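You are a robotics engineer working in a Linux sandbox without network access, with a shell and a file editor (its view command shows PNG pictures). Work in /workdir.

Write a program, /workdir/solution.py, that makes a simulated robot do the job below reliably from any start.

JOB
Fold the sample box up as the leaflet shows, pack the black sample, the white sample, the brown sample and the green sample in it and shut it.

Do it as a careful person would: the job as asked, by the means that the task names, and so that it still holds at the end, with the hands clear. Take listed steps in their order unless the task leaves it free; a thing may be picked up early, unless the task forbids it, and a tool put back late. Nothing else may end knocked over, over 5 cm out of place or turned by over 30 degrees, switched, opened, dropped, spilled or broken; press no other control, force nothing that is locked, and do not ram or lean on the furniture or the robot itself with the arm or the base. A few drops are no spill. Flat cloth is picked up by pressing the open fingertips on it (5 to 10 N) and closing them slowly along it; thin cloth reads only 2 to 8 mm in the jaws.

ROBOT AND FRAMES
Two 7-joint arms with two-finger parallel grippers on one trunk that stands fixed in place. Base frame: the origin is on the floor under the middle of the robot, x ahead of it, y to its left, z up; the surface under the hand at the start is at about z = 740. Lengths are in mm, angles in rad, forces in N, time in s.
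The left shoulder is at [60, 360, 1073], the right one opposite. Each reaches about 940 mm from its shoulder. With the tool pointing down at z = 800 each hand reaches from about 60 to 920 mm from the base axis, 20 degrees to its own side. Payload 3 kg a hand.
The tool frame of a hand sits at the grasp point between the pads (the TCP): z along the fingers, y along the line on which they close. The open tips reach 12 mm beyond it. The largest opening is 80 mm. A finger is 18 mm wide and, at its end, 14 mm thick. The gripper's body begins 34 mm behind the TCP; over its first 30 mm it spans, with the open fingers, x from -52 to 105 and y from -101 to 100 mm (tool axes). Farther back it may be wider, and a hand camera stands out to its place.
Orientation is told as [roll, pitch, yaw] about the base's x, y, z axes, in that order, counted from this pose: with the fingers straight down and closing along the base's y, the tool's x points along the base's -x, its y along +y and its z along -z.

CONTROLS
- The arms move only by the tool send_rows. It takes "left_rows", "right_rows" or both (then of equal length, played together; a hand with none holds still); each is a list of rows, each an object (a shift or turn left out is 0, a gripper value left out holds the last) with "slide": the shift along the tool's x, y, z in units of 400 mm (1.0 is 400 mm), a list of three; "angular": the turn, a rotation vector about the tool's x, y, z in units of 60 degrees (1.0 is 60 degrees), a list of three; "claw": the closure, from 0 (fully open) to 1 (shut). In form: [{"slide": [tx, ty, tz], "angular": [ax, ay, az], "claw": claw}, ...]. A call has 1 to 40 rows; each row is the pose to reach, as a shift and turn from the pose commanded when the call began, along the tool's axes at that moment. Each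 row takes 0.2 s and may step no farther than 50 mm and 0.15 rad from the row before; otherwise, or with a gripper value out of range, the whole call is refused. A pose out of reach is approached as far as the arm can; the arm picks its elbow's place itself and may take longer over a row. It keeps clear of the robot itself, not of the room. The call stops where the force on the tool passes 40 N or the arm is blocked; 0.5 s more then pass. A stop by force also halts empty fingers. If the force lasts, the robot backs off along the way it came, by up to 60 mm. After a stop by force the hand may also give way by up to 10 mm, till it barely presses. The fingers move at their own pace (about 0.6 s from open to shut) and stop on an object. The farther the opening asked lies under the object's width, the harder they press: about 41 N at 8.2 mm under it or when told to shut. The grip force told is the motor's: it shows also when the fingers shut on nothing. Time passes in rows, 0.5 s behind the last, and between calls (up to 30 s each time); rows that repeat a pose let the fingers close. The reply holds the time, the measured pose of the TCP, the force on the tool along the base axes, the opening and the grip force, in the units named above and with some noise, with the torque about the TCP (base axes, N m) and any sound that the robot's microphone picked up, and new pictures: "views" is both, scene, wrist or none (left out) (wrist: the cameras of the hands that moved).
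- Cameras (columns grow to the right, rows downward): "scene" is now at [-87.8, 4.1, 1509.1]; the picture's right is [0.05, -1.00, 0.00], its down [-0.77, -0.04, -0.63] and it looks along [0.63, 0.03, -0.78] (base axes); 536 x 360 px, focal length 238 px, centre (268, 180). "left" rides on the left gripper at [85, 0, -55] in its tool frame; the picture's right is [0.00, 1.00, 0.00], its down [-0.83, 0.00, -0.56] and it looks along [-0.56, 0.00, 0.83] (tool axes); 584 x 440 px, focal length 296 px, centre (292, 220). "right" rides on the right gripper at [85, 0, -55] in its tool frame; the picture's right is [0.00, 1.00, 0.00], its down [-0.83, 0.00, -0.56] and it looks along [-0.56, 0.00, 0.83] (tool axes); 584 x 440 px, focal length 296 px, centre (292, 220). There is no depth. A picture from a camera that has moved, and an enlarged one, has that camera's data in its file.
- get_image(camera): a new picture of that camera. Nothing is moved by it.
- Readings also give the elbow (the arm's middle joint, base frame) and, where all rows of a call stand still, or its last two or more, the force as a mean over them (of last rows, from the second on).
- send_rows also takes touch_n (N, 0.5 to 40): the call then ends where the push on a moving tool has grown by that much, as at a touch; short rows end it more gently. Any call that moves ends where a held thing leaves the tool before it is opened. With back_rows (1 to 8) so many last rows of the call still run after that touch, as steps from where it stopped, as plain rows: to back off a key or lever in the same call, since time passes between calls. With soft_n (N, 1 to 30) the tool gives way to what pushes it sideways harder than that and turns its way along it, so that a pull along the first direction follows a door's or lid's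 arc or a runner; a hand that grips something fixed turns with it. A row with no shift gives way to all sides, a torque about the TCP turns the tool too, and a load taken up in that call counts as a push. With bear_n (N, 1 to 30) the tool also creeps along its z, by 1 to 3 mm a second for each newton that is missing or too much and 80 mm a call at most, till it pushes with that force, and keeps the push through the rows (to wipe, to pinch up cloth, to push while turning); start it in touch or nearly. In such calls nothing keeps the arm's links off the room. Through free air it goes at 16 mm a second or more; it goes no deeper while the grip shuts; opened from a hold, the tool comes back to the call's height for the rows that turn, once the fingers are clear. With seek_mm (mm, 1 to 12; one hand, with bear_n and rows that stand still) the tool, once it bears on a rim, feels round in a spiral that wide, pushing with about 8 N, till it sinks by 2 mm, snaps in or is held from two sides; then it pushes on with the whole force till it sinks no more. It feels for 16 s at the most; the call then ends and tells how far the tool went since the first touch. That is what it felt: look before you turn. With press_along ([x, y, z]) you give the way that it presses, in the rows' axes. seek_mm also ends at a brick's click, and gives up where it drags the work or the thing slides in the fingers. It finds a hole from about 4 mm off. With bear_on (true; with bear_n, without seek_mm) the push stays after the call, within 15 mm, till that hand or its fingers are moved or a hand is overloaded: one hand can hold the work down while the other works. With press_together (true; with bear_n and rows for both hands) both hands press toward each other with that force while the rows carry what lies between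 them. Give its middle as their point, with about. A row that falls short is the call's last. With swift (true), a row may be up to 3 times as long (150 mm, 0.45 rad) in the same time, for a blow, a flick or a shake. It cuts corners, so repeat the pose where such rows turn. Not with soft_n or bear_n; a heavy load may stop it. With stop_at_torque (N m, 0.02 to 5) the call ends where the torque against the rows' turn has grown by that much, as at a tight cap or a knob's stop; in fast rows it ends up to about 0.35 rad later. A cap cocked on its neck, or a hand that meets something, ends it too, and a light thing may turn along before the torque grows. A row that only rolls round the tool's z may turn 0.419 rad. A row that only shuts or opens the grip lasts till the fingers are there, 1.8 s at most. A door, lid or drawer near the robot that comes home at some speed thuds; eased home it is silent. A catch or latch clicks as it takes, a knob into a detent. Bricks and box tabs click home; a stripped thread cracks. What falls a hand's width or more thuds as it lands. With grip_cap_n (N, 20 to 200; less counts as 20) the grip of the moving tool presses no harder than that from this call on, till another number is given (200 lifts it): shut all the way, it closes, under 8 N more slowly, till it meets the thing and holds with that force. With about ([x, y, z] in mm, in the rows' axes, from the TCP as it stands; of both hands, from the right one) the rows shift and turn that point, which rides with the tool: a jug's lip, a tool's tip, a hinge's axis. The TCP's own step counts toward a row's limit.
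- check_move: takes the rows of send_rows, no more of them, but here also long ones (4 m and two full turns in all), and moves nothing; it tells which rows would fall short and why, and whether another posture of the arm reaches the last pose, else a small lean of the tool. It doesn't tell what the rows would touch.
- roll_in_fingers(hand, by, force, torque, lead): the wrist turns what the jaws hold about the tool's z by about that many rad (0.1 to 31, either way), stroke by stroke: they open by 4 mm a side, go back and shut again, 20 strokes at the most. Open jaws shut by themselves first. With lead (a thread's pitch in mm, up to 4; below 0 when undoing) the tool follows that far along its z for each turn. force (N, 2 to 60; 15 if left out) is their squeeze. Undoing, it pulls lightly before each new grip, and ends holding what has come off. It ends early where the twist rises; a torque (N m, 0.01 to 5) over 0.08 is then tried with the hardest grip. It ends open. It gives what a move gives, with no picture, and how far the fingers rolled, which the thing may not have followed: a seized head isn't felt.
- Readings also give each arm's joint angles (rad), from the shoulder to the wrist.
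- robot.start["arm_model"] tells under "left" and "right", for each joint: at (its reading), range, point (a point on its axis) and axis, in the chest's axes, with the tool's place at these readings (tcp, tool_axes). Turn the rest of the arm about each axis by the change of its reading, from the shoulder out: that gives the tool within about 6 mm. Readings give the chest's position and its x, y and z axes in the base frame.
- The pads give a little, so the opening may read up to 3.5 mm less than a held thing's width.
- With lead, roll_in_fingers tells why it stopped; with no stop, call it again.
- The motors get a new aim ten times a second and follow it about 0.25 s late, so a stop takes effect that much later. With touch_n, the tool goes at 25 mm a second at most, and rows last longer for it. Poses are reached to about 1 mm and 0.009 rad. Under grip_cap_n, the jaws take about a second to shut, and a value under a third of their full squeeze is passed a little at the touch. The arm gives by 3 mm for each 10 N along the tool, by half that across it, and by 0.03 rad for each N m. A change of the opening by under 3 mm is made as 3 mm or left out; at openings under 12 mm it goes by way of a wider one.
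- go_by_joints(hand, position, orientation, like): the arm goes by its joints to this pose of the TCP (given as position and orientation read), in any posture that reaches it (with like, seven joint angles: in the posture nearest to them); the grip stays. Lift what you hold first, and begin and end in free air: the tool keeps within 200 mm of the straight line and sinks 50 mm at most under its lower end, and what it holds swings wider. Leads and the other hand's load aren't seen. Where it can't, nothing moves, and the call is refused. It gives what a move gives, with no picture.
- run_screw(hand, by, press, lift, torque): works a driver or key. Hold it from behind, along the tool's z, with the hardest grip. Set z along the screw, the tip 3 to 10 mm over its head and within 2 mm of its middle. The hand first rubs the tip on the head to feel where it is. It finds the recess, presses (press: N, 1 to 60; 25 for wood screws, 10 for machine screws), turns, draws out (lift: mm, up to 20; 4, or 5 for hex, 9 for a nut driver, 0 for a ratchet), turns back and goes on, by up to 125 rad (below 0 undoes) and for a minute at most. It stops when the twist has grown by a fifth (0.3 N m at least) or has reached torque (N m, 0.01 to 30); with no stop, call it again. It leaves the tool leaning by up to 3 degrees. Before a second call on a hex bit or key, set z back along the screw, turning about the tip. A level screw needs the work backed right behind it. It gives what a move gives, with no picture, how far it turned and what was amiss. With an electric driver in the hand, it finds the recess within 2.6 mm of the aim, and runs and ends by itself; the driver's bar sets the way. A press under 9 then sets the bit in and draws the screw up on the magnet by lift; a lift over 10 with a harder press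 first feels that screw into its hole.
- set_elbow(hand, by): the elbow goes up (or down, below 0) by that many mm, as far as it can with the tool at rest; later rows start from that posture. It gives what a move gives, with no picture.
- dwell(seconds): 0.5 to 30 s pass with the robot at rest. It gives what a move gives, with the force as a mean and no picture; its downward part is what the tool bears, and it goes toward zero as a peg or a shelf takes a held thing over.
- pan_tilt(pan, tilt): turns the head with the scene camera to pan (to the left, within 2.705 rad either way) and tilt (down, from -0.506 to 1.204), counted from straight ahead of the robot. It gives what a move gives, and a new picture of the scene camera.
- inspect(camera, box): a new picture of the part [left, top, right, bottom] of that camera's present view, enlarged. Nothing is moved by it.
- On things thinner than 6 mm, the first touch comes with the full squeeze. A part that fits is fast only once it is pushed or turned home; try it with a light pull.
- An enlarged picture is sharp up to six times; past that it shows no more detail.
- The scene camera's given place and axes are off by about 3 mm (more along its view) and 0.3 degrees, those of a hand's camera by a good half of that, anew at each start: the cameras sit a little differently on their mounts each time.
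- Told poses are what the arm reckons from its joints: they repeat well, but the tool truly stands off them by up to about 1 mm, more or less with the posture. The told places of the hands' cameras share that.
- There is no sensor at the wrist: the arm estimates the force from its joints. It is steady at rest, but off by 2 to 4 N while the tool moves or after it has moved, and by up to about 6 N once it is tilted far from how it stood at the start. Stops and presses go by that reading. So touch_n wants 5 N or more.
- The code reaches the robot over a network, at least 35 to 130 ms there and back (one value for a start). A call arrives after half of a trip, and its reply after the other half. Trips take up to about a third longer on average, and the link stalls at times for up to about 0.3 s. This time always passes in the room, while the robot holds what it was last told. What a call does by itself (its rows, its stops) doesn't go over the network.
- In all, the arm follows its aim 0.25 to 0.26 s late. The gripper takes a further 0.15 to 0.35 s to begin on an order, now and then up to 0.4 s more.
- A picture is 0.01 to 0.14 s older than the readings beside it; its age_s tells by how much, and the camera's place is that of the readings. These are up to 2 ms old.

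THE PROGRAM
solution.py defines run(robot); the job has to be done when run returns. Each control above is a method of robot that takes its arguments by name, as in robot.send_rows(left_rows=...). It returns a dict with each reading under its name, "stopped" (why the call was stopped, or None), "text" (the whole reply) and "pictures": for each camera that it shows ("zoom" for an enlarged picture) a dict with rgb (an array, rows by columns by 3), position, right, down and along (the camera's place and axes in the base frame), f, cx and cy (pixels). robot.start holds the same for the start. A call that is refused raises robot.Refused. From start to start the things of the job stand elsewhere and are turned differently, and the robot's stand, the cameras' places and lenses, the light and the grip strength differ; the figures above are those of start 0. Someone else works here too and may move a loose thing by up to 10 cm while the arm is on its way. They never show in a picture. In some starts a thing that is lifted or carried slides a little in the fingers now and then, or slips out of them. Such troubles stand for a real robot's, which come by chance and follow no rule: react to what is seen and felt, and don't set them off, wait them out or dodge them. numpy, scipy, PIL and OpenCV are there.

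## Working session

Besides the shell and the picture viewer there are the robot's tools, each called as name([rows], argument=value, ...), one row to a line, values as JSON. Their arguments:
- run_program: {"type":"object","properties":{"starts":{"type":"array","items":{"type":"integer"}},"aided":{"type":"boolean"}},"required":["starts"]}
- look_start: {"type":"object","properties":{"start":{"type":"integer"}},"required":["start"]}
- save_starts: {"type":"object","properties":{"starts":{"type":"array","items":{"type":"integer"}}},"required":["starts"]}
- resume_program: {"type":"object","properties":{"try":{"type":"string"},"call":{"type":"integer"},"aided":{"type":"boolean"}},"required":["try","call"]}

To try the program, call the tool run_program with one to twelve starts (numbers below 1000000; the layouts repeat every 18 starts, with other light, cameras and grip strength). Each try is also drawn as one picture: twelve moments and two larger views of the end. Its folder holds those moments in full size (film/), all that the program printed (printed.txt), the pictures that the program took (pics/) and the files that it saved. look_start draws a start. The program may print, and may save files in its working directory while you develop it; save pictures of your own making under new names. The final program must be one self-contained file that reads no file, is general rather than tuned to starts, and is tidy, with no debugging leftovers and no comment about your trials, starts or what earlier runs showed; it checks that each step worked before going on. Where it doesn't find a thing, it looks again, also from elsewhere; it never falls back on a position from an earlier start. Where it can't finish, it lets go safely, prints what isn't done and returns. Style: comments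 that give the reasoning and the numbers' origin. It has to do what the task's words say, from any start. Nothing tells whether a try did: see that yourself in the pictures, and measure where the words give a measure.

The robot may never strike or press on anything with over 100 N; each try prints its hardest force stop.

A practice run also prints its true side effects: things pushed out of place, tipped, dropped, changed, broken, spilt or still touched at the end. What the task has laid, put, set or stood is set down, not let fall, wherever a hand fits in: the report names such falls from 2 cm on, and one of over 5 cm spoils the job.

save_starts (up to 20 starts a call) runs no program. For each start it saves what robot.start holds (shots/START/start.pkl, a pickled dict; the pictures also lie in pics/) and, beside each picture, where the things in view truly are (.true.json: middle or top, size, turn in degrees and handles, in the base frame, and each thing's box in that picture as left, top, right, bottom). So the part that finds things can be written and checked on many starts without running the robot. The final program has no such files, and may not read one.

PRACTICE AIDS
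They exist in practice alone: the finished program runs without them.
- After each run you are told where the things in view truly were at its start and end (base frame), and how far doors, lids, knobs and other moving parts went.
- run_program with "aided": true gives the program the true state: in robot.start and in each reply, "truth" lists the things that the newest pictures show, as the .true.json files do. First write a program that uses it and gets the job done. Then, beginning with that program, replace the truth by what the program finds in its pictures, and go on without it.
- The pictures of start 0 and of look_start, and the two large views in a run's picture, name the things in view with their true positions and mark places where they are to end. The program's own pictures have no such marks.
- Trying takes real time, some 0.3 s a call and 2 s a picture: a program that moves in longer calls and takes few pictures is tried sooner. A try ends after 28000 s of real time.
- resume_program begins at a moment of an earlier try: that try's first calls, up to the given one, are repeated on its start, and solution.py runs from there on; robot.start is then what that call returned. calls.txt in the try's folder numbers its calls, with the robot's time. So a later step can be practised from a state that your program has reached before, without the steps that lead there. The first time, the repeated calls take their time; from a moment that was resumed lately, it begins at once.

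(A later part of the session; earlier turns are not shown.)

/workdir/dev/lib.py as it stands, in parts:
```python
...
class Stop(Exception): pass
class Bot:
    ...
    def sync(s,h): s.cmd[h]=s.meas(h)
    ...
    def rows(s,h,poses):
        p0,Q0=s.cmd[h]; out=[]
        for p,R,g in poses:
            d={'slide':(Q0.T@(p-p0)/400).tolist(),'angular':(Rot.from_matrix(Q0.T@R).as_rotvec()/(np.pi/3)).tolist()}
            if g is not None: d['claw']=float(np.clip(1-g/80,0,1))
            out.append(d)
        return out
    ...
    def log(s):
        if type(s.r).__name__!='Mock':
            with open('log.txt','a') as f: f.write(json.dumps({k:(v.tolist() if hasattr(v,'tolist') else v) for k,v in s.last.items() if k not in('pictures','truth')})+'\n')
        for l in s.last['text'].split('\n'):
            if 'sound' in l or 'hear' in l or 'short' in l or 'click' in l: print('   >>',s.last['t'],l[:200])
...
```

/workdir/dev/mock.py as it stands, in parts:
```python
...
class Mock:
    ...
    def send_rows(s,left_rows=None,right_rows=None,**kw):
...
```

resume_program(try="040_start16", call=149, aided=true)

```text
start 16: the program ran to its end; ended at 298 s after 8 calls; force stops 0; side effects: sample box is still touched; sample box front is still touched; sample box inner is still touched; picture: runs/044_start16/film.png
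truly, at the start (base frame, mm): sample box middle [426.0, 20.0, 741.0], turned -92.0 degrees; sample middle [435.0, -222.0, 762.0], turned -98.0 degrees; sample box inside top [428.0, 20.0, 743.0], turned -92.0 degrees; sample middle [512.0, -236.0, 762.0], turned -105.0 degrees; sample middle [589.0, -250.0, 762.0], turned -103.0 degrees; sample middle [665.0, -265.0, 762.0], turned -96.0 degrees; sample board middle [550.0, -243.0, 746.0], turned -101.0 degrees; sample box left lid wing middle [634.0, 127.0, 741.0], turned to 0.0 degrees (shut 90.0, open 0.0); sample box lid middle [627.0, 14.0, 741.0], turned to 0.0 degrees (shut 90.0, open 0.0); sample box lid flap middle [721.0, 11.0, 741.0], turned to 0.0 degrees (shut 90.0, open 0.0); sample box left back ear middle [532.0, 140.0, 741.0], turned to 0.0 degrees (shut 90.0, open 0.0); sample box right side middle [422.0, -103.0, 741.0], turned to 0.0 degrees (shut 90.0, open 0.0); sample box back wall middle [529.0, 17.0, 741.0], turned to -0.0 degrees (shut 90.0, open 0.0); sample box right front ear middle [317.0, -99.0, 741.0], turned to -0.0 degrees (shut 90.0, open 0.0); box leaflet middle [741.0, 409.0, 873.0], turned -82.0 degrees; sample box right back ear middle [525.0, -106.0, 741.0], turned to 0.0 degrees (shut 90.0, open 0.0)
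truly, at the end (base frame, mm): sample box middle [431.0, 17.0, 741.0], turned -92.0 degrees; sample middle [435.0, -222.0, 762.0], turned -98.0 degrees; sample box inside top [433.0, 17.0, 743.0], turned -92.0 degrees; sample middle [512.0, -236.0, 762.0], turned -105.0 degrees; sample box inner wall middle [370.0, 19.0, 768.0], turned to 41.1 degrees (shut 90.0, open 0.0); sample box front wall middle [350.0, 20.0, 763.0], turned to 89.0 degrees (shut 90.0, open 0.0); sample box wall top middle [353.0, 20.0, 784.0], turned to 97.3 degrees (shut 90.0, open 0.0); sample box left back ear middle [521.0, 94.0, 763.0], turned to 67.8 degrees (shut 90.0, open 0.0); sample box right front ear middle [351.0, -55.0, 763.0], turned to 89.5 degrees (shut 90.0, open 0.0); sample box left side middle [435.0, 119.0, 763.0], turned to 90.1 degrees (shut 90.0, open 0.0); sample box back wall middle [535.0, 14.0, 741.0], turned to 0.0 degrees (shut 90.0, open 0.0); sample box left front ear middle [355.0, 94.0, 763.0], turned to 89.5 degrees (shut 90.0, open 0.0); sample box right side middle [428.0, -84.0, 763.0], turned to 90.1 degrees (shut 90.0, open 0.0); sample box lid middle [633.0, 11.0, 742.0], turned to -0.0 degrees (shut 90.0, open 0.0); sample box lid flap middle [726.0, 8.0, 742.0], turned to 0.0 degrees (shut 90.0, open 0.0); sample board middle [550.0, -243.0, 746.0], turned -101.0 degrees
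truly, parts that move: sample box left lid wing turns from 90 (shut) to 0 (open) degrees: 0 at the start, 0 to 0 on the way, 0 at the end; sample box lid turns from 90 (shut) to 0 (open) degrees: 0 at the start, 0 to 0 on the way, -0 at the end; sample box lid flap turns from 90 (shut) to 0 (open) degrees: 0 at the start, 0 to 0 on the way, 0 at the end; sample box left back ear turns from 90 (shut) to 0 (open) degrees: 0 at the start, 0 to 67.8 on the way, 67.8 at the end; sample box right side turns from 90 (shut) to 0 (open) degrees: 0 at the start, 0 to 90.3 on the way, 90.1 at the end; sample box back wall turns from 90 (shut) to 0 (open) degrees: -0 at the start, -0 to -0 on the way, 0 at the end; sample box right front ear turns from 90 (shut) to 0 (open) degrees: -0 at the start, -0 to 92.2 on the way, 89.5 at the end; sample box right back ear turns from 90 (shut) to 0 (open) degrees: 0 at the start, 0 to 71.1 on the way, 71.1 at the end
88,130 [89.7, 97.8, 37.4, 90.3, 90.3, 91.5, 91.4] [1.9 2.1 1. ] -92.0 [-1.1 -3.5  4.3]
tip [88.1, 97.2, 33.0, 90.1, 90.1, 90.1, 89.7] [1.9 2.1 1. ] -92.0 [ 0.4 -0.6  3.3]
STOPPED stopped in row 4 (right hand): the held thing left the tool; the commanded pose is now the measured one
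33 [89.0, 97.4, 38.9, 90.1, 90.1, 89.9, 89.5] [1.9 2.1 1. ] -92.0 [-2.   2.8  0.6]
STOPPED stopped in row 3 (right hand): the held thing left the tool; the commanded pose is now the measured one
33 [89.0, 97.3, 41.1, 90.1, 90.1, 89.5, 89.5] [1.9 2.1 1. ] -92.0 [0.4 1.7 2. ]
    l [-53.2  42.6  14.6] F[-2.8  0.1 28.5] g0.0 | r [ 18.2 -64.9  31.2] F[0.4 1.7 2. ] g32.9
stop
```

```bash
cd /workdir/dev && cat lib.py && cat steps.py && cat e9.py && cat e5.py && cat mk.sh
```

```text
import numpy as np, cv2, json, math
from scipy.spatial.transform import Rotation as Rot, Slerp
np.set_printoptions(precision=1,suppress=True,linewidth=150)
R0=np.diag([-1.,1,-1])
rad=math.radians
def Rz(d): return Rot.from_euler('z',d,degrees=True).as_matrix()
def Rx(d): return Rot.from_euler('x',d,degrees=True).as_matrix()
def Ry(d): return Rot.from_euler('y',d,degrees=True).as_matrix()
def V(*a): return np.array(a,float)
class Stop(Exception): pass
class Bot:
    def __init__(s,robot):
        s.r=robot; s.last=robot.start; s.cmd={}; s.gap={}
        for h in('left','right'):
            s.sync(h); s.gap[h]=s.last[h+'_gripper_width']
        s.truth=robot.start.get('truth')
    def meas(s,h):
        return np.array(s.last[h+'_position'],float), Rot.from_euler('xyz',s.last[h+'_orientation']).as_matrix()@R0
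    def sync(s,h): s.cmd[h]=s.meas(h)
    def F(s,h): return np.array(s.last[h+'_ft_force'])
    def rows(s,h,poses):
        p0,Q0=s.cmd[h]; out=[]
        for p,R,g in poses:
            d={'slide':(Q0.T@(p-p0)/400).tolist(),'angular':(Rot.from_matrix(Q0.T@R).as_rotvec()/(np.pi/3)).tolist()}
            if g is not None: d['claw']=float(np.clip(1-g/80,0,1))
            out.append(d)
        return out
    def go(s,left=None,right=None,v=40,w=0.13,hold=0,**kw):
        """waypoints (p,R[,gap]); both lists have equal length when both given"""
        W={h:x for h,x in(('left',left),('right',right)) if x is not None}
        for h in W:
            if isinstance(W[h],tuple): W[h]=[W[h]]
        n=max(len(x) for x in W.values())
        P={h:[] for h in W}; cur={h:s.cmd[h] for h in W}
        for i in range(n):
            tg={h:W[h][min(i,len(W[h])-1)] for h in W}
            k=1
            for h in W:
                k=max(k,math.ceil(np.linalg.norm(tg[h][0]-cur[h][0])/v-1e-6),math.ceil(Rot.from_matrix(cur[h][1].T@tg[h][1]).magnitude()/w-1e-6))
            for h in W:
                rv=Rot.from_matrix(cur[h][1].T@tg[h][1]).as_rotvec()
                g=tg[h][2] if len(tg[h])>2 else None
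                for j in range(1,k+1):
                    P[h].append((cur[h][0]+(tg[h][0]-cur[h][0])*j/k,cur[h][1]@Rot.from_rotvec(rv*j/k).as_matrix(),g))
                cur[h]=tg[h][:2]
        for h in W: P[h]+=[P[h][-1]]*hold
        N=len(next(iter(P.values())))
        for a in range(0,N,40):
            args={h+'_rows':s.rows(h,P[h][a:a+40]) for h in W}
            s.last=s.r.send_rows(**args,**kw)
            s.log()
            if s.last['stopped'] or 'bear_n' in kw or 'soft_n' in kw:
                if s.last['stopped']: print('STOPPED',s.last['stopped'])
                for h in (('left','right') if s.last['stopped'] else W): s.sync(h)
                if s.last['stopped']:
                    if 'touch_n' in kw: return s.last
                    raise Stop()
            else:
                for h in W: s.cmd[h]=P[h][a:a+40][-1][:2]
        return s.last
    def log(s):
        if type(s.r).__name__!='Mock':
            with open('log.txt','a') as f: f.write(json.dumps({k:(v.tolist() if hasattr(v,'tolist') else v) for k,v in s.last.items() if k not in('pictures','truth')})+'\n')
        for l in s.last['text'].split('\n'):
            if 'sound' in l or 'hear' in l or 'short' in l or 'click' in l: print('   >>',s.last['t'],l[:200])
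    def look(s,cam,box=None):
        r=s.r.inspect(camera=cam,box=[float(x) for x in box]) if box is not None else s.r.get_image(camera=cam)
        s.truth=r.get('truth')
        return r['pictures']['zoom' if box is not None else cam]
    def zoom(s,cam,pts,pic=None):
        pic=pic or s.r.start['pictures'].get('scene') or s.look('scene')
        q=proj(pic,np.array(pts)); H,Wd=pic['rgb'].shape[:2]
        return s.look(cam,[max(0,q[:,0].min()),max(0,q[:,1].min()),min(Wd,q[:,0].max()),min(H,q[:,1].max())])
    def things(s):
        t=s.truth
        if isinstance(t,dict): t=t.get('things',t)
        return t
    def angles(s):
        return {t['name'][11:]:t['now'] for t in s.things() if 'now' in t}
    def box(s):
        t=[t for t in s.things() if t['name']=='sample box'][0]
        return t
def proj(pic,P):
    d=np.asarray(P,float)-np.array(pic['position'])
    z=d@np.array(pic['along'])
    return np.stack([pic['cx']+pic['f']*(d@np.array(pic['right']))/z,pic['cy']+pic['f']*(d@np.array(pic['down']))/z],-1)
class Frame:
    def __init__(s,x,y,yaw,z=740.): s.o=V(x,y,z); s.yaw=yaw; s.R=Rz(yaw)
    def p(s,*a): return s.o+s.R@np.array(a if len(a)==3 else a[0],float)
    def inv(s,P): return (np.asarray(P)-s.o)@s.R
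def tool(z,x):
    z=np.array(z,float); z/=np.linalg.norm(z); x=np.array(x,float); x=x-z*(x@z); x/=np.linalg.norm(x)
    return np.stack([x,np.cross(z,x),z],1)
def box_frame(b):
    t=b.box(); return Frame(t['centre'][0],t['centre'][1],t['yaw'])
def rep(b,B,tag,pts=None,cam='scene'):
    if cam=='scene':
        pts=pts or [B.p(u,v,z) for u in(-150,150) for v in(-180,200) for z in(0,60)]
        b.zoom('scene',pts)
    else: b.look(cam)
    t=b.box()
    print('##',tag,'box',B.inv(t['centre']),t['yaw'],t['tilt'],{k:v for k,v in b.angles().items()})
    st(b,B)
def st(b,B,tag=''):
    print('  ',tag,' | '.join('%s %s F%s g%.1f'%(h[0],B.inv(b.meas(h)[0]),b.F(h)@B.R,b.last[h+'_gripper_width']) for h in('left','right')))
def ang(b,B,cam,names,tag=''):
    b.look(cam); A=b.angles(); t=b.box()
    print(tag,{n:A.get(n) for n in names},'box',B.inv(t['centre']),t['yaw'],t['tilt'],end=''); st(b,B)
HAND={1:'right',-1:'left'}
def tag(b,t):
    if type(b.r).__name__=='Mock': b.r.tag=t
def down(B,x): return B.R@tool((0,0,-1),x)
def mv(b,h,way,**kw): return b.go(**{h:way},**kw)
def release(b,h):
    if b.__dict__.setdefault('bearing',{}).pop(h,None):
        p,R=b.cmd[h]; mv(b,h,[(p+V(0,0,22),R)],v=6); b.sync(h)
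def travel(b,B,h,p,R,g=None,z=90,low=72):
    release(b,h)
    q=B.inv(b.cmd[h][0]); Q=b.cmd[h][1]
    way=[(B.p(q[0],q[1],z),Q)] if q[2]<z-5 else []
    mv(b,h,way+[(B.p(p[0],p[1],max(z,p[2])),R,g),(B.p(p[0],p[1],max(p[2],low)),R)],v=35,w=0.145)
    if p[2]<low:
        mv(b,h,[(B.p(*p),R)],v=5,touch_n=12)
        if b.last['stopped']: raise Stop()
def bear(b,h,n=28):
    mv(b,h,[b.cmd[h]],hold=6,bear_n=n,bear_on=True); b.__dict__.setdefault('bearing',{})[h]=n
def press(b,B,s,u,v,n=28,x=None):
    h=HAND[s]; R=down(B,x or (s,0,0))
    travel(b,B,h,(u,v,20),R,0,low=35)
    mv(b,h,[(B.p(u,v,z),R) for z in(18,17,16,15,14,13)],v=3)
    bear(b,h,n)
class Edge:
    def __init__(s,B,hinge,out,x,gap=0):
        s.B=B; s.H=V(*hinge,0); s.o=V(*out,0); s.R=down(B,x); s.gap=gap; s.t=14+gap/2
    def __call__(s,d,z): return (s.B.p(s.H+s.o*(d+s.t)+V(0,0,z+12)),s.R)
    def inv(s,P):
        q=s.B.inv(P)-s.H; return V(q@s.o-s.t,q[2]-12)
def seat(b,B,h,at,L,n=8.5):
    pos=lambda: at.inv(b.meas(h)[0])
    travel(b,B,h,B.inv(at(L-20,8)[0]),at.R,at.gap,low=35)
    mv(b,h,[at(L-20,z) for z in(6,5,4,3,2,1)],v=4)
    z0=pos()[1]-3; at.H=at.H+V(0,0,z0)
    z=1.2
    mv(b,h,[at(L-20,7),at(L+9,7),at(L+9,3),at(L+7,z)],v=12)
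    for d in(L+4.5,L+2):
        z+=0.7*(0.9-pos()[1]); mv(b,h,[at(d,z)])
    z+=0.7*(0.9-pos()[1])
    f0=b.F(h); d=L-2.5
    for i in range(4):
        mv(b,h,[at(d,z)],v=3,hold=1)
        N=(b.F(h)-f0)@(B.R@at.o)
        if N>n-1.5: break
        d-=min(2.5,(n-N)/3)
    print('   seat',round(d,1),pos(),round(N,1))
    return d,z,pos()[0]
def fold(b,B,s,hinge,out,L,peak,x,secs=4,names=()):
    h=HAND[s]; at=Edge(B,hinge,out,x)
    d,z,e=seat(b,B,h,at,L)
    way=[]
    for a in range(7,71,7):
        r=d+max(0,a-35)/12; way.append(at(r*np.cos(rad(a)),z-0.7+r*np.sin(rad(a))))
    def face(a,r=L-9):
        t=rad(a); return at(r*np.cos(t)+1.5*np.sin(t),1.5+r*np.sin(t)-1.5*np.cos(t))
    way.append(at(L*0.37,L*0.72))
    way+=[face(a) for a in np.linspace(90,peak,7)]
    mv(b,h,way,v=5)
    if names: ang(b,B,h,names,'peak')
    if secs: b.r.dwell(seconds=secs)
    mv(b,h,[face(a) for a in np.linspace(peak,60,6)],v=12)
def ear(b,B,s,e,peak=138,dbg=False):
    h=HAND[s]; R=down(B,(s,0,0)); nm=HAND[s]+(' back ear' if e>0 else ' front ear')
    def at(f):
        t=rad(f); d=V(-np.sin(t),np.cos(t)); n=V(np.cos(t),np.sin(t))
        r=np.interp(f,(70,110),(42,28)); k=np.interp(f,(70,110),(9,-9))
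        c=V(102.5,78)+d*r+n*1.5+V(k,14)
        return (B.p(s*c[0],e*c[1],38),R)
    travel(b,B,h,(s*124,e*134,38),R,0,z=70)
    if dbg:
        for f in(0,12,24,36,48,60,75,90,105,120,peak):
            mv(b,h,[at(f)],v=5,touch_n=10)
            ang(b,B,h,[HAND[s]+' side',nm],f)
            if b.last['stopped']: raise Stop()
    else:
        mv(b,h,[at(f) for f in np.linspace(0,peak,12)],v=15,touch_n=12)
        if b.last['stopped']: raise Stop()
    mv(b,h,[at(f) for f in np.linspace(peak,60,5)],v=15)
def show(b,B,t):
    b.zoom('scene',[B.p(u,v,z) for u in(-150,150) for v in(-180,200) for z in(0,60)])
    x=b.box(); print('##',t,B.inv(x['centre']),x['yaw'],x['tilt'],b.angles())
def part1(b,B):
    tag(b,'R'); press(b,B,-1,-70,20); fold(b,B,1,(101.3,-15),(1,0),42,147,(0,-1,0),25,['right side'])
    tag(b,'L'); press(b,B,1,70,20); fold(b,B,-1,(-101.3,-15),(-1,0),42,147,(0,-1,0),25,['left side'])
    tag(b,'Le'); ear(b,B,-1,1); ear(b,B,-1,-1)
    tag(b,'Re'); press(b,B,-1,-70,10); ear(b,B,1,1); ear(b,B,1,-1)
    travel(b,B,'right',(200,-130,100),down(B,(1,0,0)))
    travel(b,B,'left',(-200,0,100),down(B,(-1,0,0)))
    show(b,B,'ears')
POSTURE={15:[-1.32, 0.26, 1.54, 2.46, -0.4, 0.71, -0.52],25:[-1.32, 0.43, 1.54, 2.44, -0.62, 0.79, -0.37],35:[-1.32, 0.6, 1.55, 2.42, -0.81, 0.89, -0.24],45:[-1.32, 0.77, 1.57, 2.4, -0.96, 1.02, -0.14]}
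def home(b,sw=25):
    for s,h in HAND.items():
        b.last=b.r.go_by_joints(hand=h,position=[520,-s*250,930],orientation=[0,0,s*rad(60)],like=POSTURE[sw]); b.sync(h)
def e2(a): return V(np.cos(rad(a)),np.sin(rad(a)))
def upright(b,B,s,ut=108.5):
    h=HAND[s]; R=down(B,(s,0,0))
    travel(b,B,h,(s*135,-30,45),R,0,z=72,low=45)
    mv(b,h,[(B.p(s*120,-30,45),R),(B.p(s*ut,-30,45),R),(B.p(s*ut,-30,45),R),(B.p(s*122,-30,45),R)],v=5)
def chain(A,BC,r):
    Bh=min(0.83*BC,BC-(BC-90)*(BC>90)*1.0 if BC>108 else 0.83*BC)
    Bh=min(0.83*BC,90)
    return V(0,1.5)+43*e2(A)+7*e2(A+Bh)+r*e2(A+BC)+1.5*e2(A+BC-90)
def roll(b,B,u=18,dbg=True,phase=0,z0=0.7,dx=-1.3):
    h='right'; G=32
    N=['front wall','wall top','inner wall','left side','right side','left front ear','right front ear']
    def A(t):
        if dbg:
            b.look('right'); a=b.angles(); x=b.box(); print(t,[a.get(n) for n in N],B.inv(x['centre']),x['yaw'],b.F(h)@B.R)
    def pose(P,off,tau,g):
        zt=V(-np.sin(rad(tau)),-np.cos(rad(tau))); yf=V(np.cos(rad(tau)),-np.sin(rad(tau)))
        c=V(*P)-12*zt+off*yf
        return (B.p(u,-81.5-dx-c[0],c[1]+z0),B.R@tool((0,-zt[0],zt[1]),(1,0,0)),g)
    outer=lambda P,tau=0,g=G:pose(P,14+g/2,tau,g)
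    inner=lambda P,tau=0,g=G:pose(P,g/2,tau,g)
    front=lambda P,tau=0,g=G:pose(P,-g/2,tau,g)
    def push(w,t,v=5,**k):
        mv(b,h,w,v=v,touch_n=16,**k); A(t)
        if 'left the tool' in (b.last['stopped'] or ''): mv(b,h,w[-1:],v=v,touch_n=16,**k); A(t); st(b,B)
        if b.last['stopped']: raise Stop()
    if phase<1:
        E=Edge(B,(u,-81.5),(0,-1),(1,0,0),G)
        d,z,e=seat(b,B,h,E,90.8,7); z0=E.H[2]; dx=e-90.8; print(z0,dx)
        arc=lambda a,r:outer((r*np.cos(rad(a)),z-0.7+r*np.sin(rad(a))))
        push([arc(a,d-dx) for a in range(3,37,3)],'A36')
        mv(b,h,[arc(a,87.6) for a in(28,20,14)]+[outer((98,15)),outer((98,8))],v=8); A('rest')
    if phase<2:
        tip=lambda a,bc:outer(chain(a,bc,41)-V(1.5,5))
        push([outer((93,8)),tip(8,5),tip(13,14),tip(17,25),tip(18,36)],'18,36')
        push([tip(18,48),tip(18,60),tip(18,72)],'18,72')
        push([outer(chain(a,72,36),t) for a,t in((26,8),(34,16),(42,24),(50,32))],'50,72')
        push([outer(chain(a,72,35),35) for a in(58,66,73)],'73,72')
    if phase<3:
        push([front((x,z),35) for x,z in((8,40),(5,39),(2.5,38))],'88,72')
        push([front((2.5,32),35)],'88,85')
        push([front((2.5,26),35)],'88,100')
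        push([front((2.2,20),30,28)],'88,120',hold=2)
    else: b.cmd[h]=front((2.2,20),30,28)[:2]
    push([front((2.2,19),20,31)],'88,130',hold=1)
    push([front((2.2,19.5),10,34),front((2.2,21.5),0,37)],'tip',hold=1)
    for g,z in((33,16.8),(29,13.5),(25,12.2)):
        push([front((2.2,z),0,g)],g,hold=2); print(b.last['right_gripper_width'],b.last['right_finger_force'])
    release(b,'left')
    for g,t in((21,5),(17,9),(13,12),(9,12),(5,6),(5,0),(5,-6)):
        mv(b,h,[front((2,12.5),t,g)],v=6,hold=2,grip_cap_n=25,touch_n=25); A(g); print(b.last['right_gripper_width'],b.last['right_finger_force'])
    mv(b,h,[front((14,12.5),0,34)],hold=2); A('open'); mv(b,h,[front((14,60),0,60)],v=10); A('out')
def run(robot):
    b=Bot(robot); B=Frame(429,19,-92); b.bearing={'left':28}
    roll(b,B,phase=3,z0=0.6,dx=-1.4)
def run(robot):
    b=Bot(robot); B=box_frame(b)
    home(b,35)
    part1(b,B); B=box_frame(b)
    press(b,B,-1,-55,40,x=(-np.sin(rad(35)),np.cos(rad(35)),0)); tag(b,'roll')
    roll(b,B)
#!/bin/bash
cd /workdir/dev; cat "$@" tail.py > ../solution.py; python3 -m py_compile ../solution.py
```

```bash
cd /workdir && ls; ls dev; cat dev/mont.py dev/lg.py; ls -d */ ; ls tries 2>/dev/null | tail
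```

```text
__pycache__
dev
ov.py
pics
runs
shots
solution.py
start0
arm.py
e1.py
e2.py
e3.py
e4.py
e5.py
e6.py
e7.py
e8.py
e9.py
lg.py
lib.py
mk.sh
mock.py
mont.py
post.py
rect.py
s2.py
steps.py
steps_old.py
tail.py
top.py
import sys,cv2,numpy as np,glob,os
# usage: mont.py rundir cols scale idx...
d=sys.argv[1]; cols=int(sys.argv[2]); sc=float(sys.argv[3])
if not os.path.isdir(d): d=sorted(glob.glob('/workdir/runs/%s*'%d))[-1] if d!='last' else sorted(glob.glob('/workdir/runs/*'))[-1]
fs=sorted(f for f in glob.glob(d+'/pics/*.png') if not os.path.basename(f).startswith('000'))
if len(sys.argv)>4:
    sel=[]
    for a in sys.argv[4:]:
        if ':' in a:
            i,j=a.split(':'); sel+=fs[int(i or 0):int(j) if j else None]
        else: sel.append(fs[int(a)])
    fs=sel
I=[]
for f in fs:
    im=cv2.imread(f); c=np.zeros((440,584,3),np.uint8); c[:im.shape[0],:im.shape[1]]=im[:440,:584]
    cv2.putText(c,os.path.basename(f)[:-4],(5,18),0,0.6,(0,255,255),2); I.append(c)
if all(cv2.imread(f).shape[0]==360 for f in fs): I=[c[:360,:536] for c in I]
while len(I)%cols: I.append(np.zeros_like(I[0]))
g=np.vstack([np.hstack(I[i:i+cols]) for i in range(0,len(I),cols)])
cv2.imwrite('/workdir/pics/a.png',cv2.resize(g,None,fx=sc,fy=sc,interpolation=cv2.INTER_AREA if sc<1 else cv2.INTER_CUBIC))
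print(d,len(fs))
import json,sys,glob,numpy as np
sys.path.insert(0,'/workdir/dev')
from lib import *
run=sorted(glob.glob('/workdir/runs/*'))[-1] if sys.argv[1]=='last' else glob.glob('/workdir/runs/%s*'%sys.argv[1])[0]
B=Frame(*[float(x) for x in sys.argv[2].split(',')])
L=[json.loads(l) for l in open(run+'/log.txt')]
a=int(sys.argv[3]) if len(sys.argv)>3 else -5
b=int(sys.argv[4]) if len(sys.argv)>4 else None
for d in L[a:b]:
    print(d['t'],' | '.join('%s %s F%s'%(h[0],B.inv(d[h+'_position']),np.array(d[h+'_ft_force'])@B.R) for h in('left','right')),(d['stopped'] or '')[:40])
__pycache__/
dev/
pics/
runs/
shots/
start0/
```

View /workdir/start0/pics/000_scene.png

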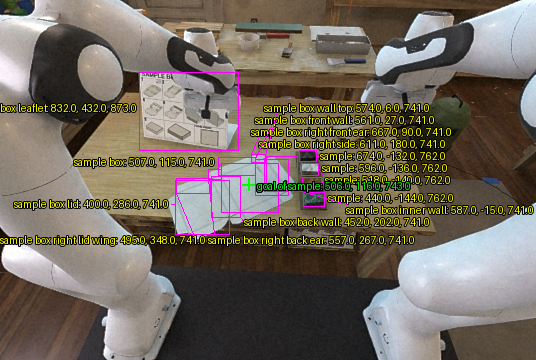

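```bash
cd /workdir && cat dev/tail.py; ls runs | tail -8; ls runs/044*; ls runs/044*/pics; cat runs/044*/printed.txt; ls pics
```

```text
_run=run
def run(robot):
    try: _run(robot)
    except Stop: print('stop')
037_start16
038_start16
039_start16
040_start16
041_start16
042_start16
043_start16
044_start16
calls.txt
film
film.png
log.txt
pics
printed.txt
solution.py
184_right.json
184_right.png
186_right.json
186_right.png
188_right.json
188_right.png
190_right.json
190_right.png
192_right.json
192_right.png
88,130 [89.7, 97.8, 37.4, 90.3, 90.3, 91.5, 91.4] [1.9 2.1 1. ] -92.0 [-1.1 -3.5  4.3]
tip [88.1, 97.2, 33.0, 90.1, 90.1, 90.1, 89.7] [1.9 2.1 1. ] -92.0 [ 0.4 -0.6  3.3]
STOPPED stopped in row 4 (right hand): the held thing left the tool; the commanded pose is now the measured one
33 [89.0, 97.4, 38.9, 90.1, 90.1, 89.9, 89.5] [1.9 2.1 1. ] -92.0 [-2.   2.8  0.6]
STOPPED stopped in row 3 (right hand): the held thing left the tool; the commanded pose is now the measured one
33 [89.0, 97.3, 41.1, 90.1, 90.1, 89.5, 89.5] [1.9 2.1 1. ] -92.0 [0.4 1.7 2. ]
    l [-53.2  42.6  14.6] F[-2.8  0.1 28.5] g0.0 | r [ 18.2 -64.9  31.2] F[0.4 1.7 2. ] g32.9
stop
a.png
b.png
ov0.png
ov1.png
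ov2.png
```

```bash
cd /workdir/dev && python3 - <<'E'
s=open('lib.py').read()
old=s[s.index("        for a in range(0,N,40):"):s.index("    def log(s):")]
new='''        a=0; again=0
        while a<N:
            args={h+'_rows':s.rows(h,P[h][a:a+40]) for h in W}
            s.last=s.r.send_rows(**args,**kw)
            s.log(); why=s.last['stopped']
            if why and 'left the tool' in why and again<8:
                import re
                again+=1; a+=int(re.search(r'row (\\d+)',why).group(1))-1; a=min(a,N-1)
                for h in('left','right'): s.sync(h)
                print('   (left the tool)'); continue
            if why or 'bear_n' in kw or 'soft_n' in kw:
                if why: print('STOPPED',why)
                for h in (('left','right') if why else W): s.sync(h)
                if why:
                    if 'touch_n' in kw: return s.last
                    raise Stop()
            else:
                for h in W: s.cmd[h]=P[h][a:a+40][-1][:2]
            a+=40
        return s.last
'''
s=s.replace(old,new); open('lib.py','w').write(s)
E
./mk.sh lib.py steps.py e9.py
```

```text
(no output)
```

resume_program(try="040_start16", call=149, aided=true)

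```text
start 16: the program ran to its end; ended at 318 s after 32 calls; force stops 0; side effects: none; picture: runs/045_start16/film.png
truly, at the start (base frame, mm): sample box middle [426.0, 20.0, 741.0], turned -92.0 degrees; sample middle [435.0, -222.0, 762.0], turned -98.0 degrees; sample box inside top [428.0, 20.0, 743.0], turned -92.0 degrees; sample middle [512.0, -236.0, 762.0], turned -105.0 degrees; sample middle [589.0, -250.0, 762.0], turned -103.0 degrees; sample middle [665.0, -265.0, 762.0], turned -96.0 degrees; sample board middle [550.0, -243.0, 746.0], turned -101.0 degrees; sample box left lid wing middle [634.0, 127.0, 741.0], turned to 0.0 degrees (shut 90.0, open 0.0); sample box lid middle [627.0, 14.0, 741.0], turned to 0.0 degrees (shut 90.0, open 0.0); sample box lid flap middle [721.0, 11.0, 741.0], turned to 0.0 degrees (shut 90.0, open 0.0); sample box left back ear middle [532.0, 140.0, 741.0], turned to 0.0 degrees (shut 90.0, open 0.0); sample box right side middle [422.0, -103.0, 741.0], turned to 0.0 degrees (shut 90.0, open 0.0); sample box back wall middle [529.0, 17.0, 741.0], turned to -0.0 degrees (shut 90.0, open 0.0); sample box right front ear middle [317.0, -99.0, 741.0], turned to -0.0 degrees (shut 90.0, open 0.0); box leaflet middle [741.0, 409.0, 873.0], turned -82.0 degrees; sample box right back ear middle [525.0, -106.0, 741.0], turned to 0.0 degrees (shut 90.0, open 0.0)
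truly, at the end (base frame, mm): sample box middle [436.0, 18.0, 742.0], turned -92.0 degrees; sample middle [435.0, -222.0, 762.0], turned -98.0 degrees; sample box inside top [438.0, 17.0, 743.0], turned -92.0 degrees; sample middle [512.0, -236.0, 762.0], turned -105.0 degrees; sample box inner wall middle [348.0, 20.0, 792.0], turned to 41.2 degrees (shut 90.0, open 0.0); sample box wall top middle [329.0, 21.0, 778.0], turned to 57.1 degrees (shut 90.0, open 0.0); sample box front wall middle [341.0, 20.0, 758.0], turned to 51.4 degrees (shut 90.0, open 0.0); sample box left side middle [439.0, 121.0, 763.0], turned to 84.4 degrees (shut 90.0, open 0.0); sample box left back ear middle [526.0, 96.0, 765.0], turned to 67.6 degrees (shut 90.0, open 0.0); sample box right front ear middle [353.0, -57.0, 766.0], turned to 84.9 degrees (shut 90.0, open 0.0); sample box back wall middle [539.0, 14.0, 742.0], turned to -0.0 degrees (shut 90.0, open 0.0); sample box left front ear middle [359.0, 96.0, 766.0], turned to 87.6 degrees (shut 90.0, open 0.0); sample box right side middle [433.0, -86.0, 763.0], turned to 84.2 degrees (shut 90.0, open 0.0); sample box lid middle [637.0, 12.0, 741.0], turned to 0.0 degrees (shut 90.0, open 0.0); sample board middle [550.0, -243.0, 746.0], turned -101.0 degrees; box leaflet middle [741.0, 409.0, 873.0], turned -82.0 degrees
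truly, parts that move: sample box left lid wing turns from 90 (shut) to 0 (open) degrees: 0 at the start, 0 to 0 on the way, 0 at the end; sample box lid turns from 90 (shut) to 0 (open) degrees: 0 at the start, -0.4 to 0.1 on the way, 0 at the end; sample box lid flap turns from 90 (shut) to 0 (open) degrees: 0 at the start, 0 to 0 on the way, 0 at the end; sample box left back ear turns from 90 (shut) to 0 (open) degrees: 0 at the start, 0 to 67.8 on the way, 67.6 at the end; sample box right side turns from 90 (shut) to 0 (open) degrees: 0 at the start, 0 to 90.3 on the way, 84.2 at the end; sample box back wall turns from 90 (shut) to 0 (open) degrees: -0 at the start, -1.3 to 0.5 on the way, -0 at the end; sample box right front ear turns from 90 (shut) to 0 (open) degrees: -0 at the start, -0 to 92.3 on the way, 84.9 at the end; sample box right back ear turns from 90 (shut) to 0 (open) degrees: 0 at the start, 0 to 71.1 on the way, 71.1 at the end
88,130 [89.7, 97.8, 37.4, 90.3, 90.3, 91.5, 91.4] [1.9 2.1 1. ] -92.0 [-1.1 -3.5  4.3]
tip [88.1, 97.2, 33.0, 90.1, 90.1, 90.1, 89.7] [1.9 2.1 1. ] -92.0 [ 0.4 -0.6  3.3]
   (left the tool)
   (left the tool)
   (left the tool)
33 [88.8, 97.7, 43.8, 90.1, 90.1, 89.5, 89.5] [1.9 2.1 1. ] -92.0 [1.6 3.3 3.3]
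32.6 1.1
29 [88.8, 97.8, 51.0, 90.1, 90.1, 89.5, 89.5] [1.9 2.1 1. ] -92.0 [2.  3.7 4.7]
28.9 1.1
25 [88.7, 97.7, 57.0, 90.1, 90.1, 89.5, 89.5] [1.9 2.1 1. ] -92.0 [0.3 2.9 4.9]
25.2 1.7
21 [88.5, 96.8, 61.0, 90.1, 90.1, 89.5, 89.5] [2.  0.1 2. ] -92.0 [-0.9  2.5 -0.4]
21.8 5.1
17 [88.5, 96.4, 61.6, 90.1, 90.0, 89.5, 89.5] [ 1. -1.  4.] -92.0 [ 1.5  2.3 -0.3]
21.1 17.1
13 [88.5, 94.4, 64.4, 90.0, 90.0, 89.5, 89.5] [ 2.1 -2.9  7. ] -92.0 [ 0.6  1.9 -0.7]
20.7 24.9
9 [88.5, 93.5, 65.8, 90.0, 90.0, 89.5, 89.5] [ 2.2 -4.9  7. ] -92.0 [ 0.3  2.2 -1.2]
20.4 23.1
5 [88.5, 92.5, 67.3, 90.0, 90.0, 89.5, 89.5] [ 1.2 -7.   1. ] -92.0 [1.1 0.1 3.9]
20.0 22.7
5 [89.8, 88.1, 71.9, 89.0, 89.0, 89.7, 89.6] [ 1.2 -7.   1. ] -92.0 [ 0.6 -1.1  6. ]
20.4 23.5
5 [90.7, 84.7, 75.7, 88.9, 88.9, 92.3, 92.3] [ 1.2 -6.   1. ] -92.0 [ 1.2 -2.1  6.6]
21.5 27.7
open [86.9, 78.2, 64.6, 88.1, 88.1, 89.3, 89.3] [  1.3 -10.    2. ] -92.0 [ 0.  -0.5 -0.2]
   >> 317.5 right hand out of reach, approached as far as the arm can: row 5 (row 5: the arm would meet the other arm; short by 4.0 mm and 0.0 rad)
out [51.4, 57.1, 41.2, 84.4, 84.2, 87.6, 84.9] [0.8 7.  2. ] -92.0 [0.2 0.9 1. ]
```

```bash
cd /workdir/dev && python3 mont.py last 3 0.8 3:12
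```

```text
/workdir/runs/045_start16 9
```

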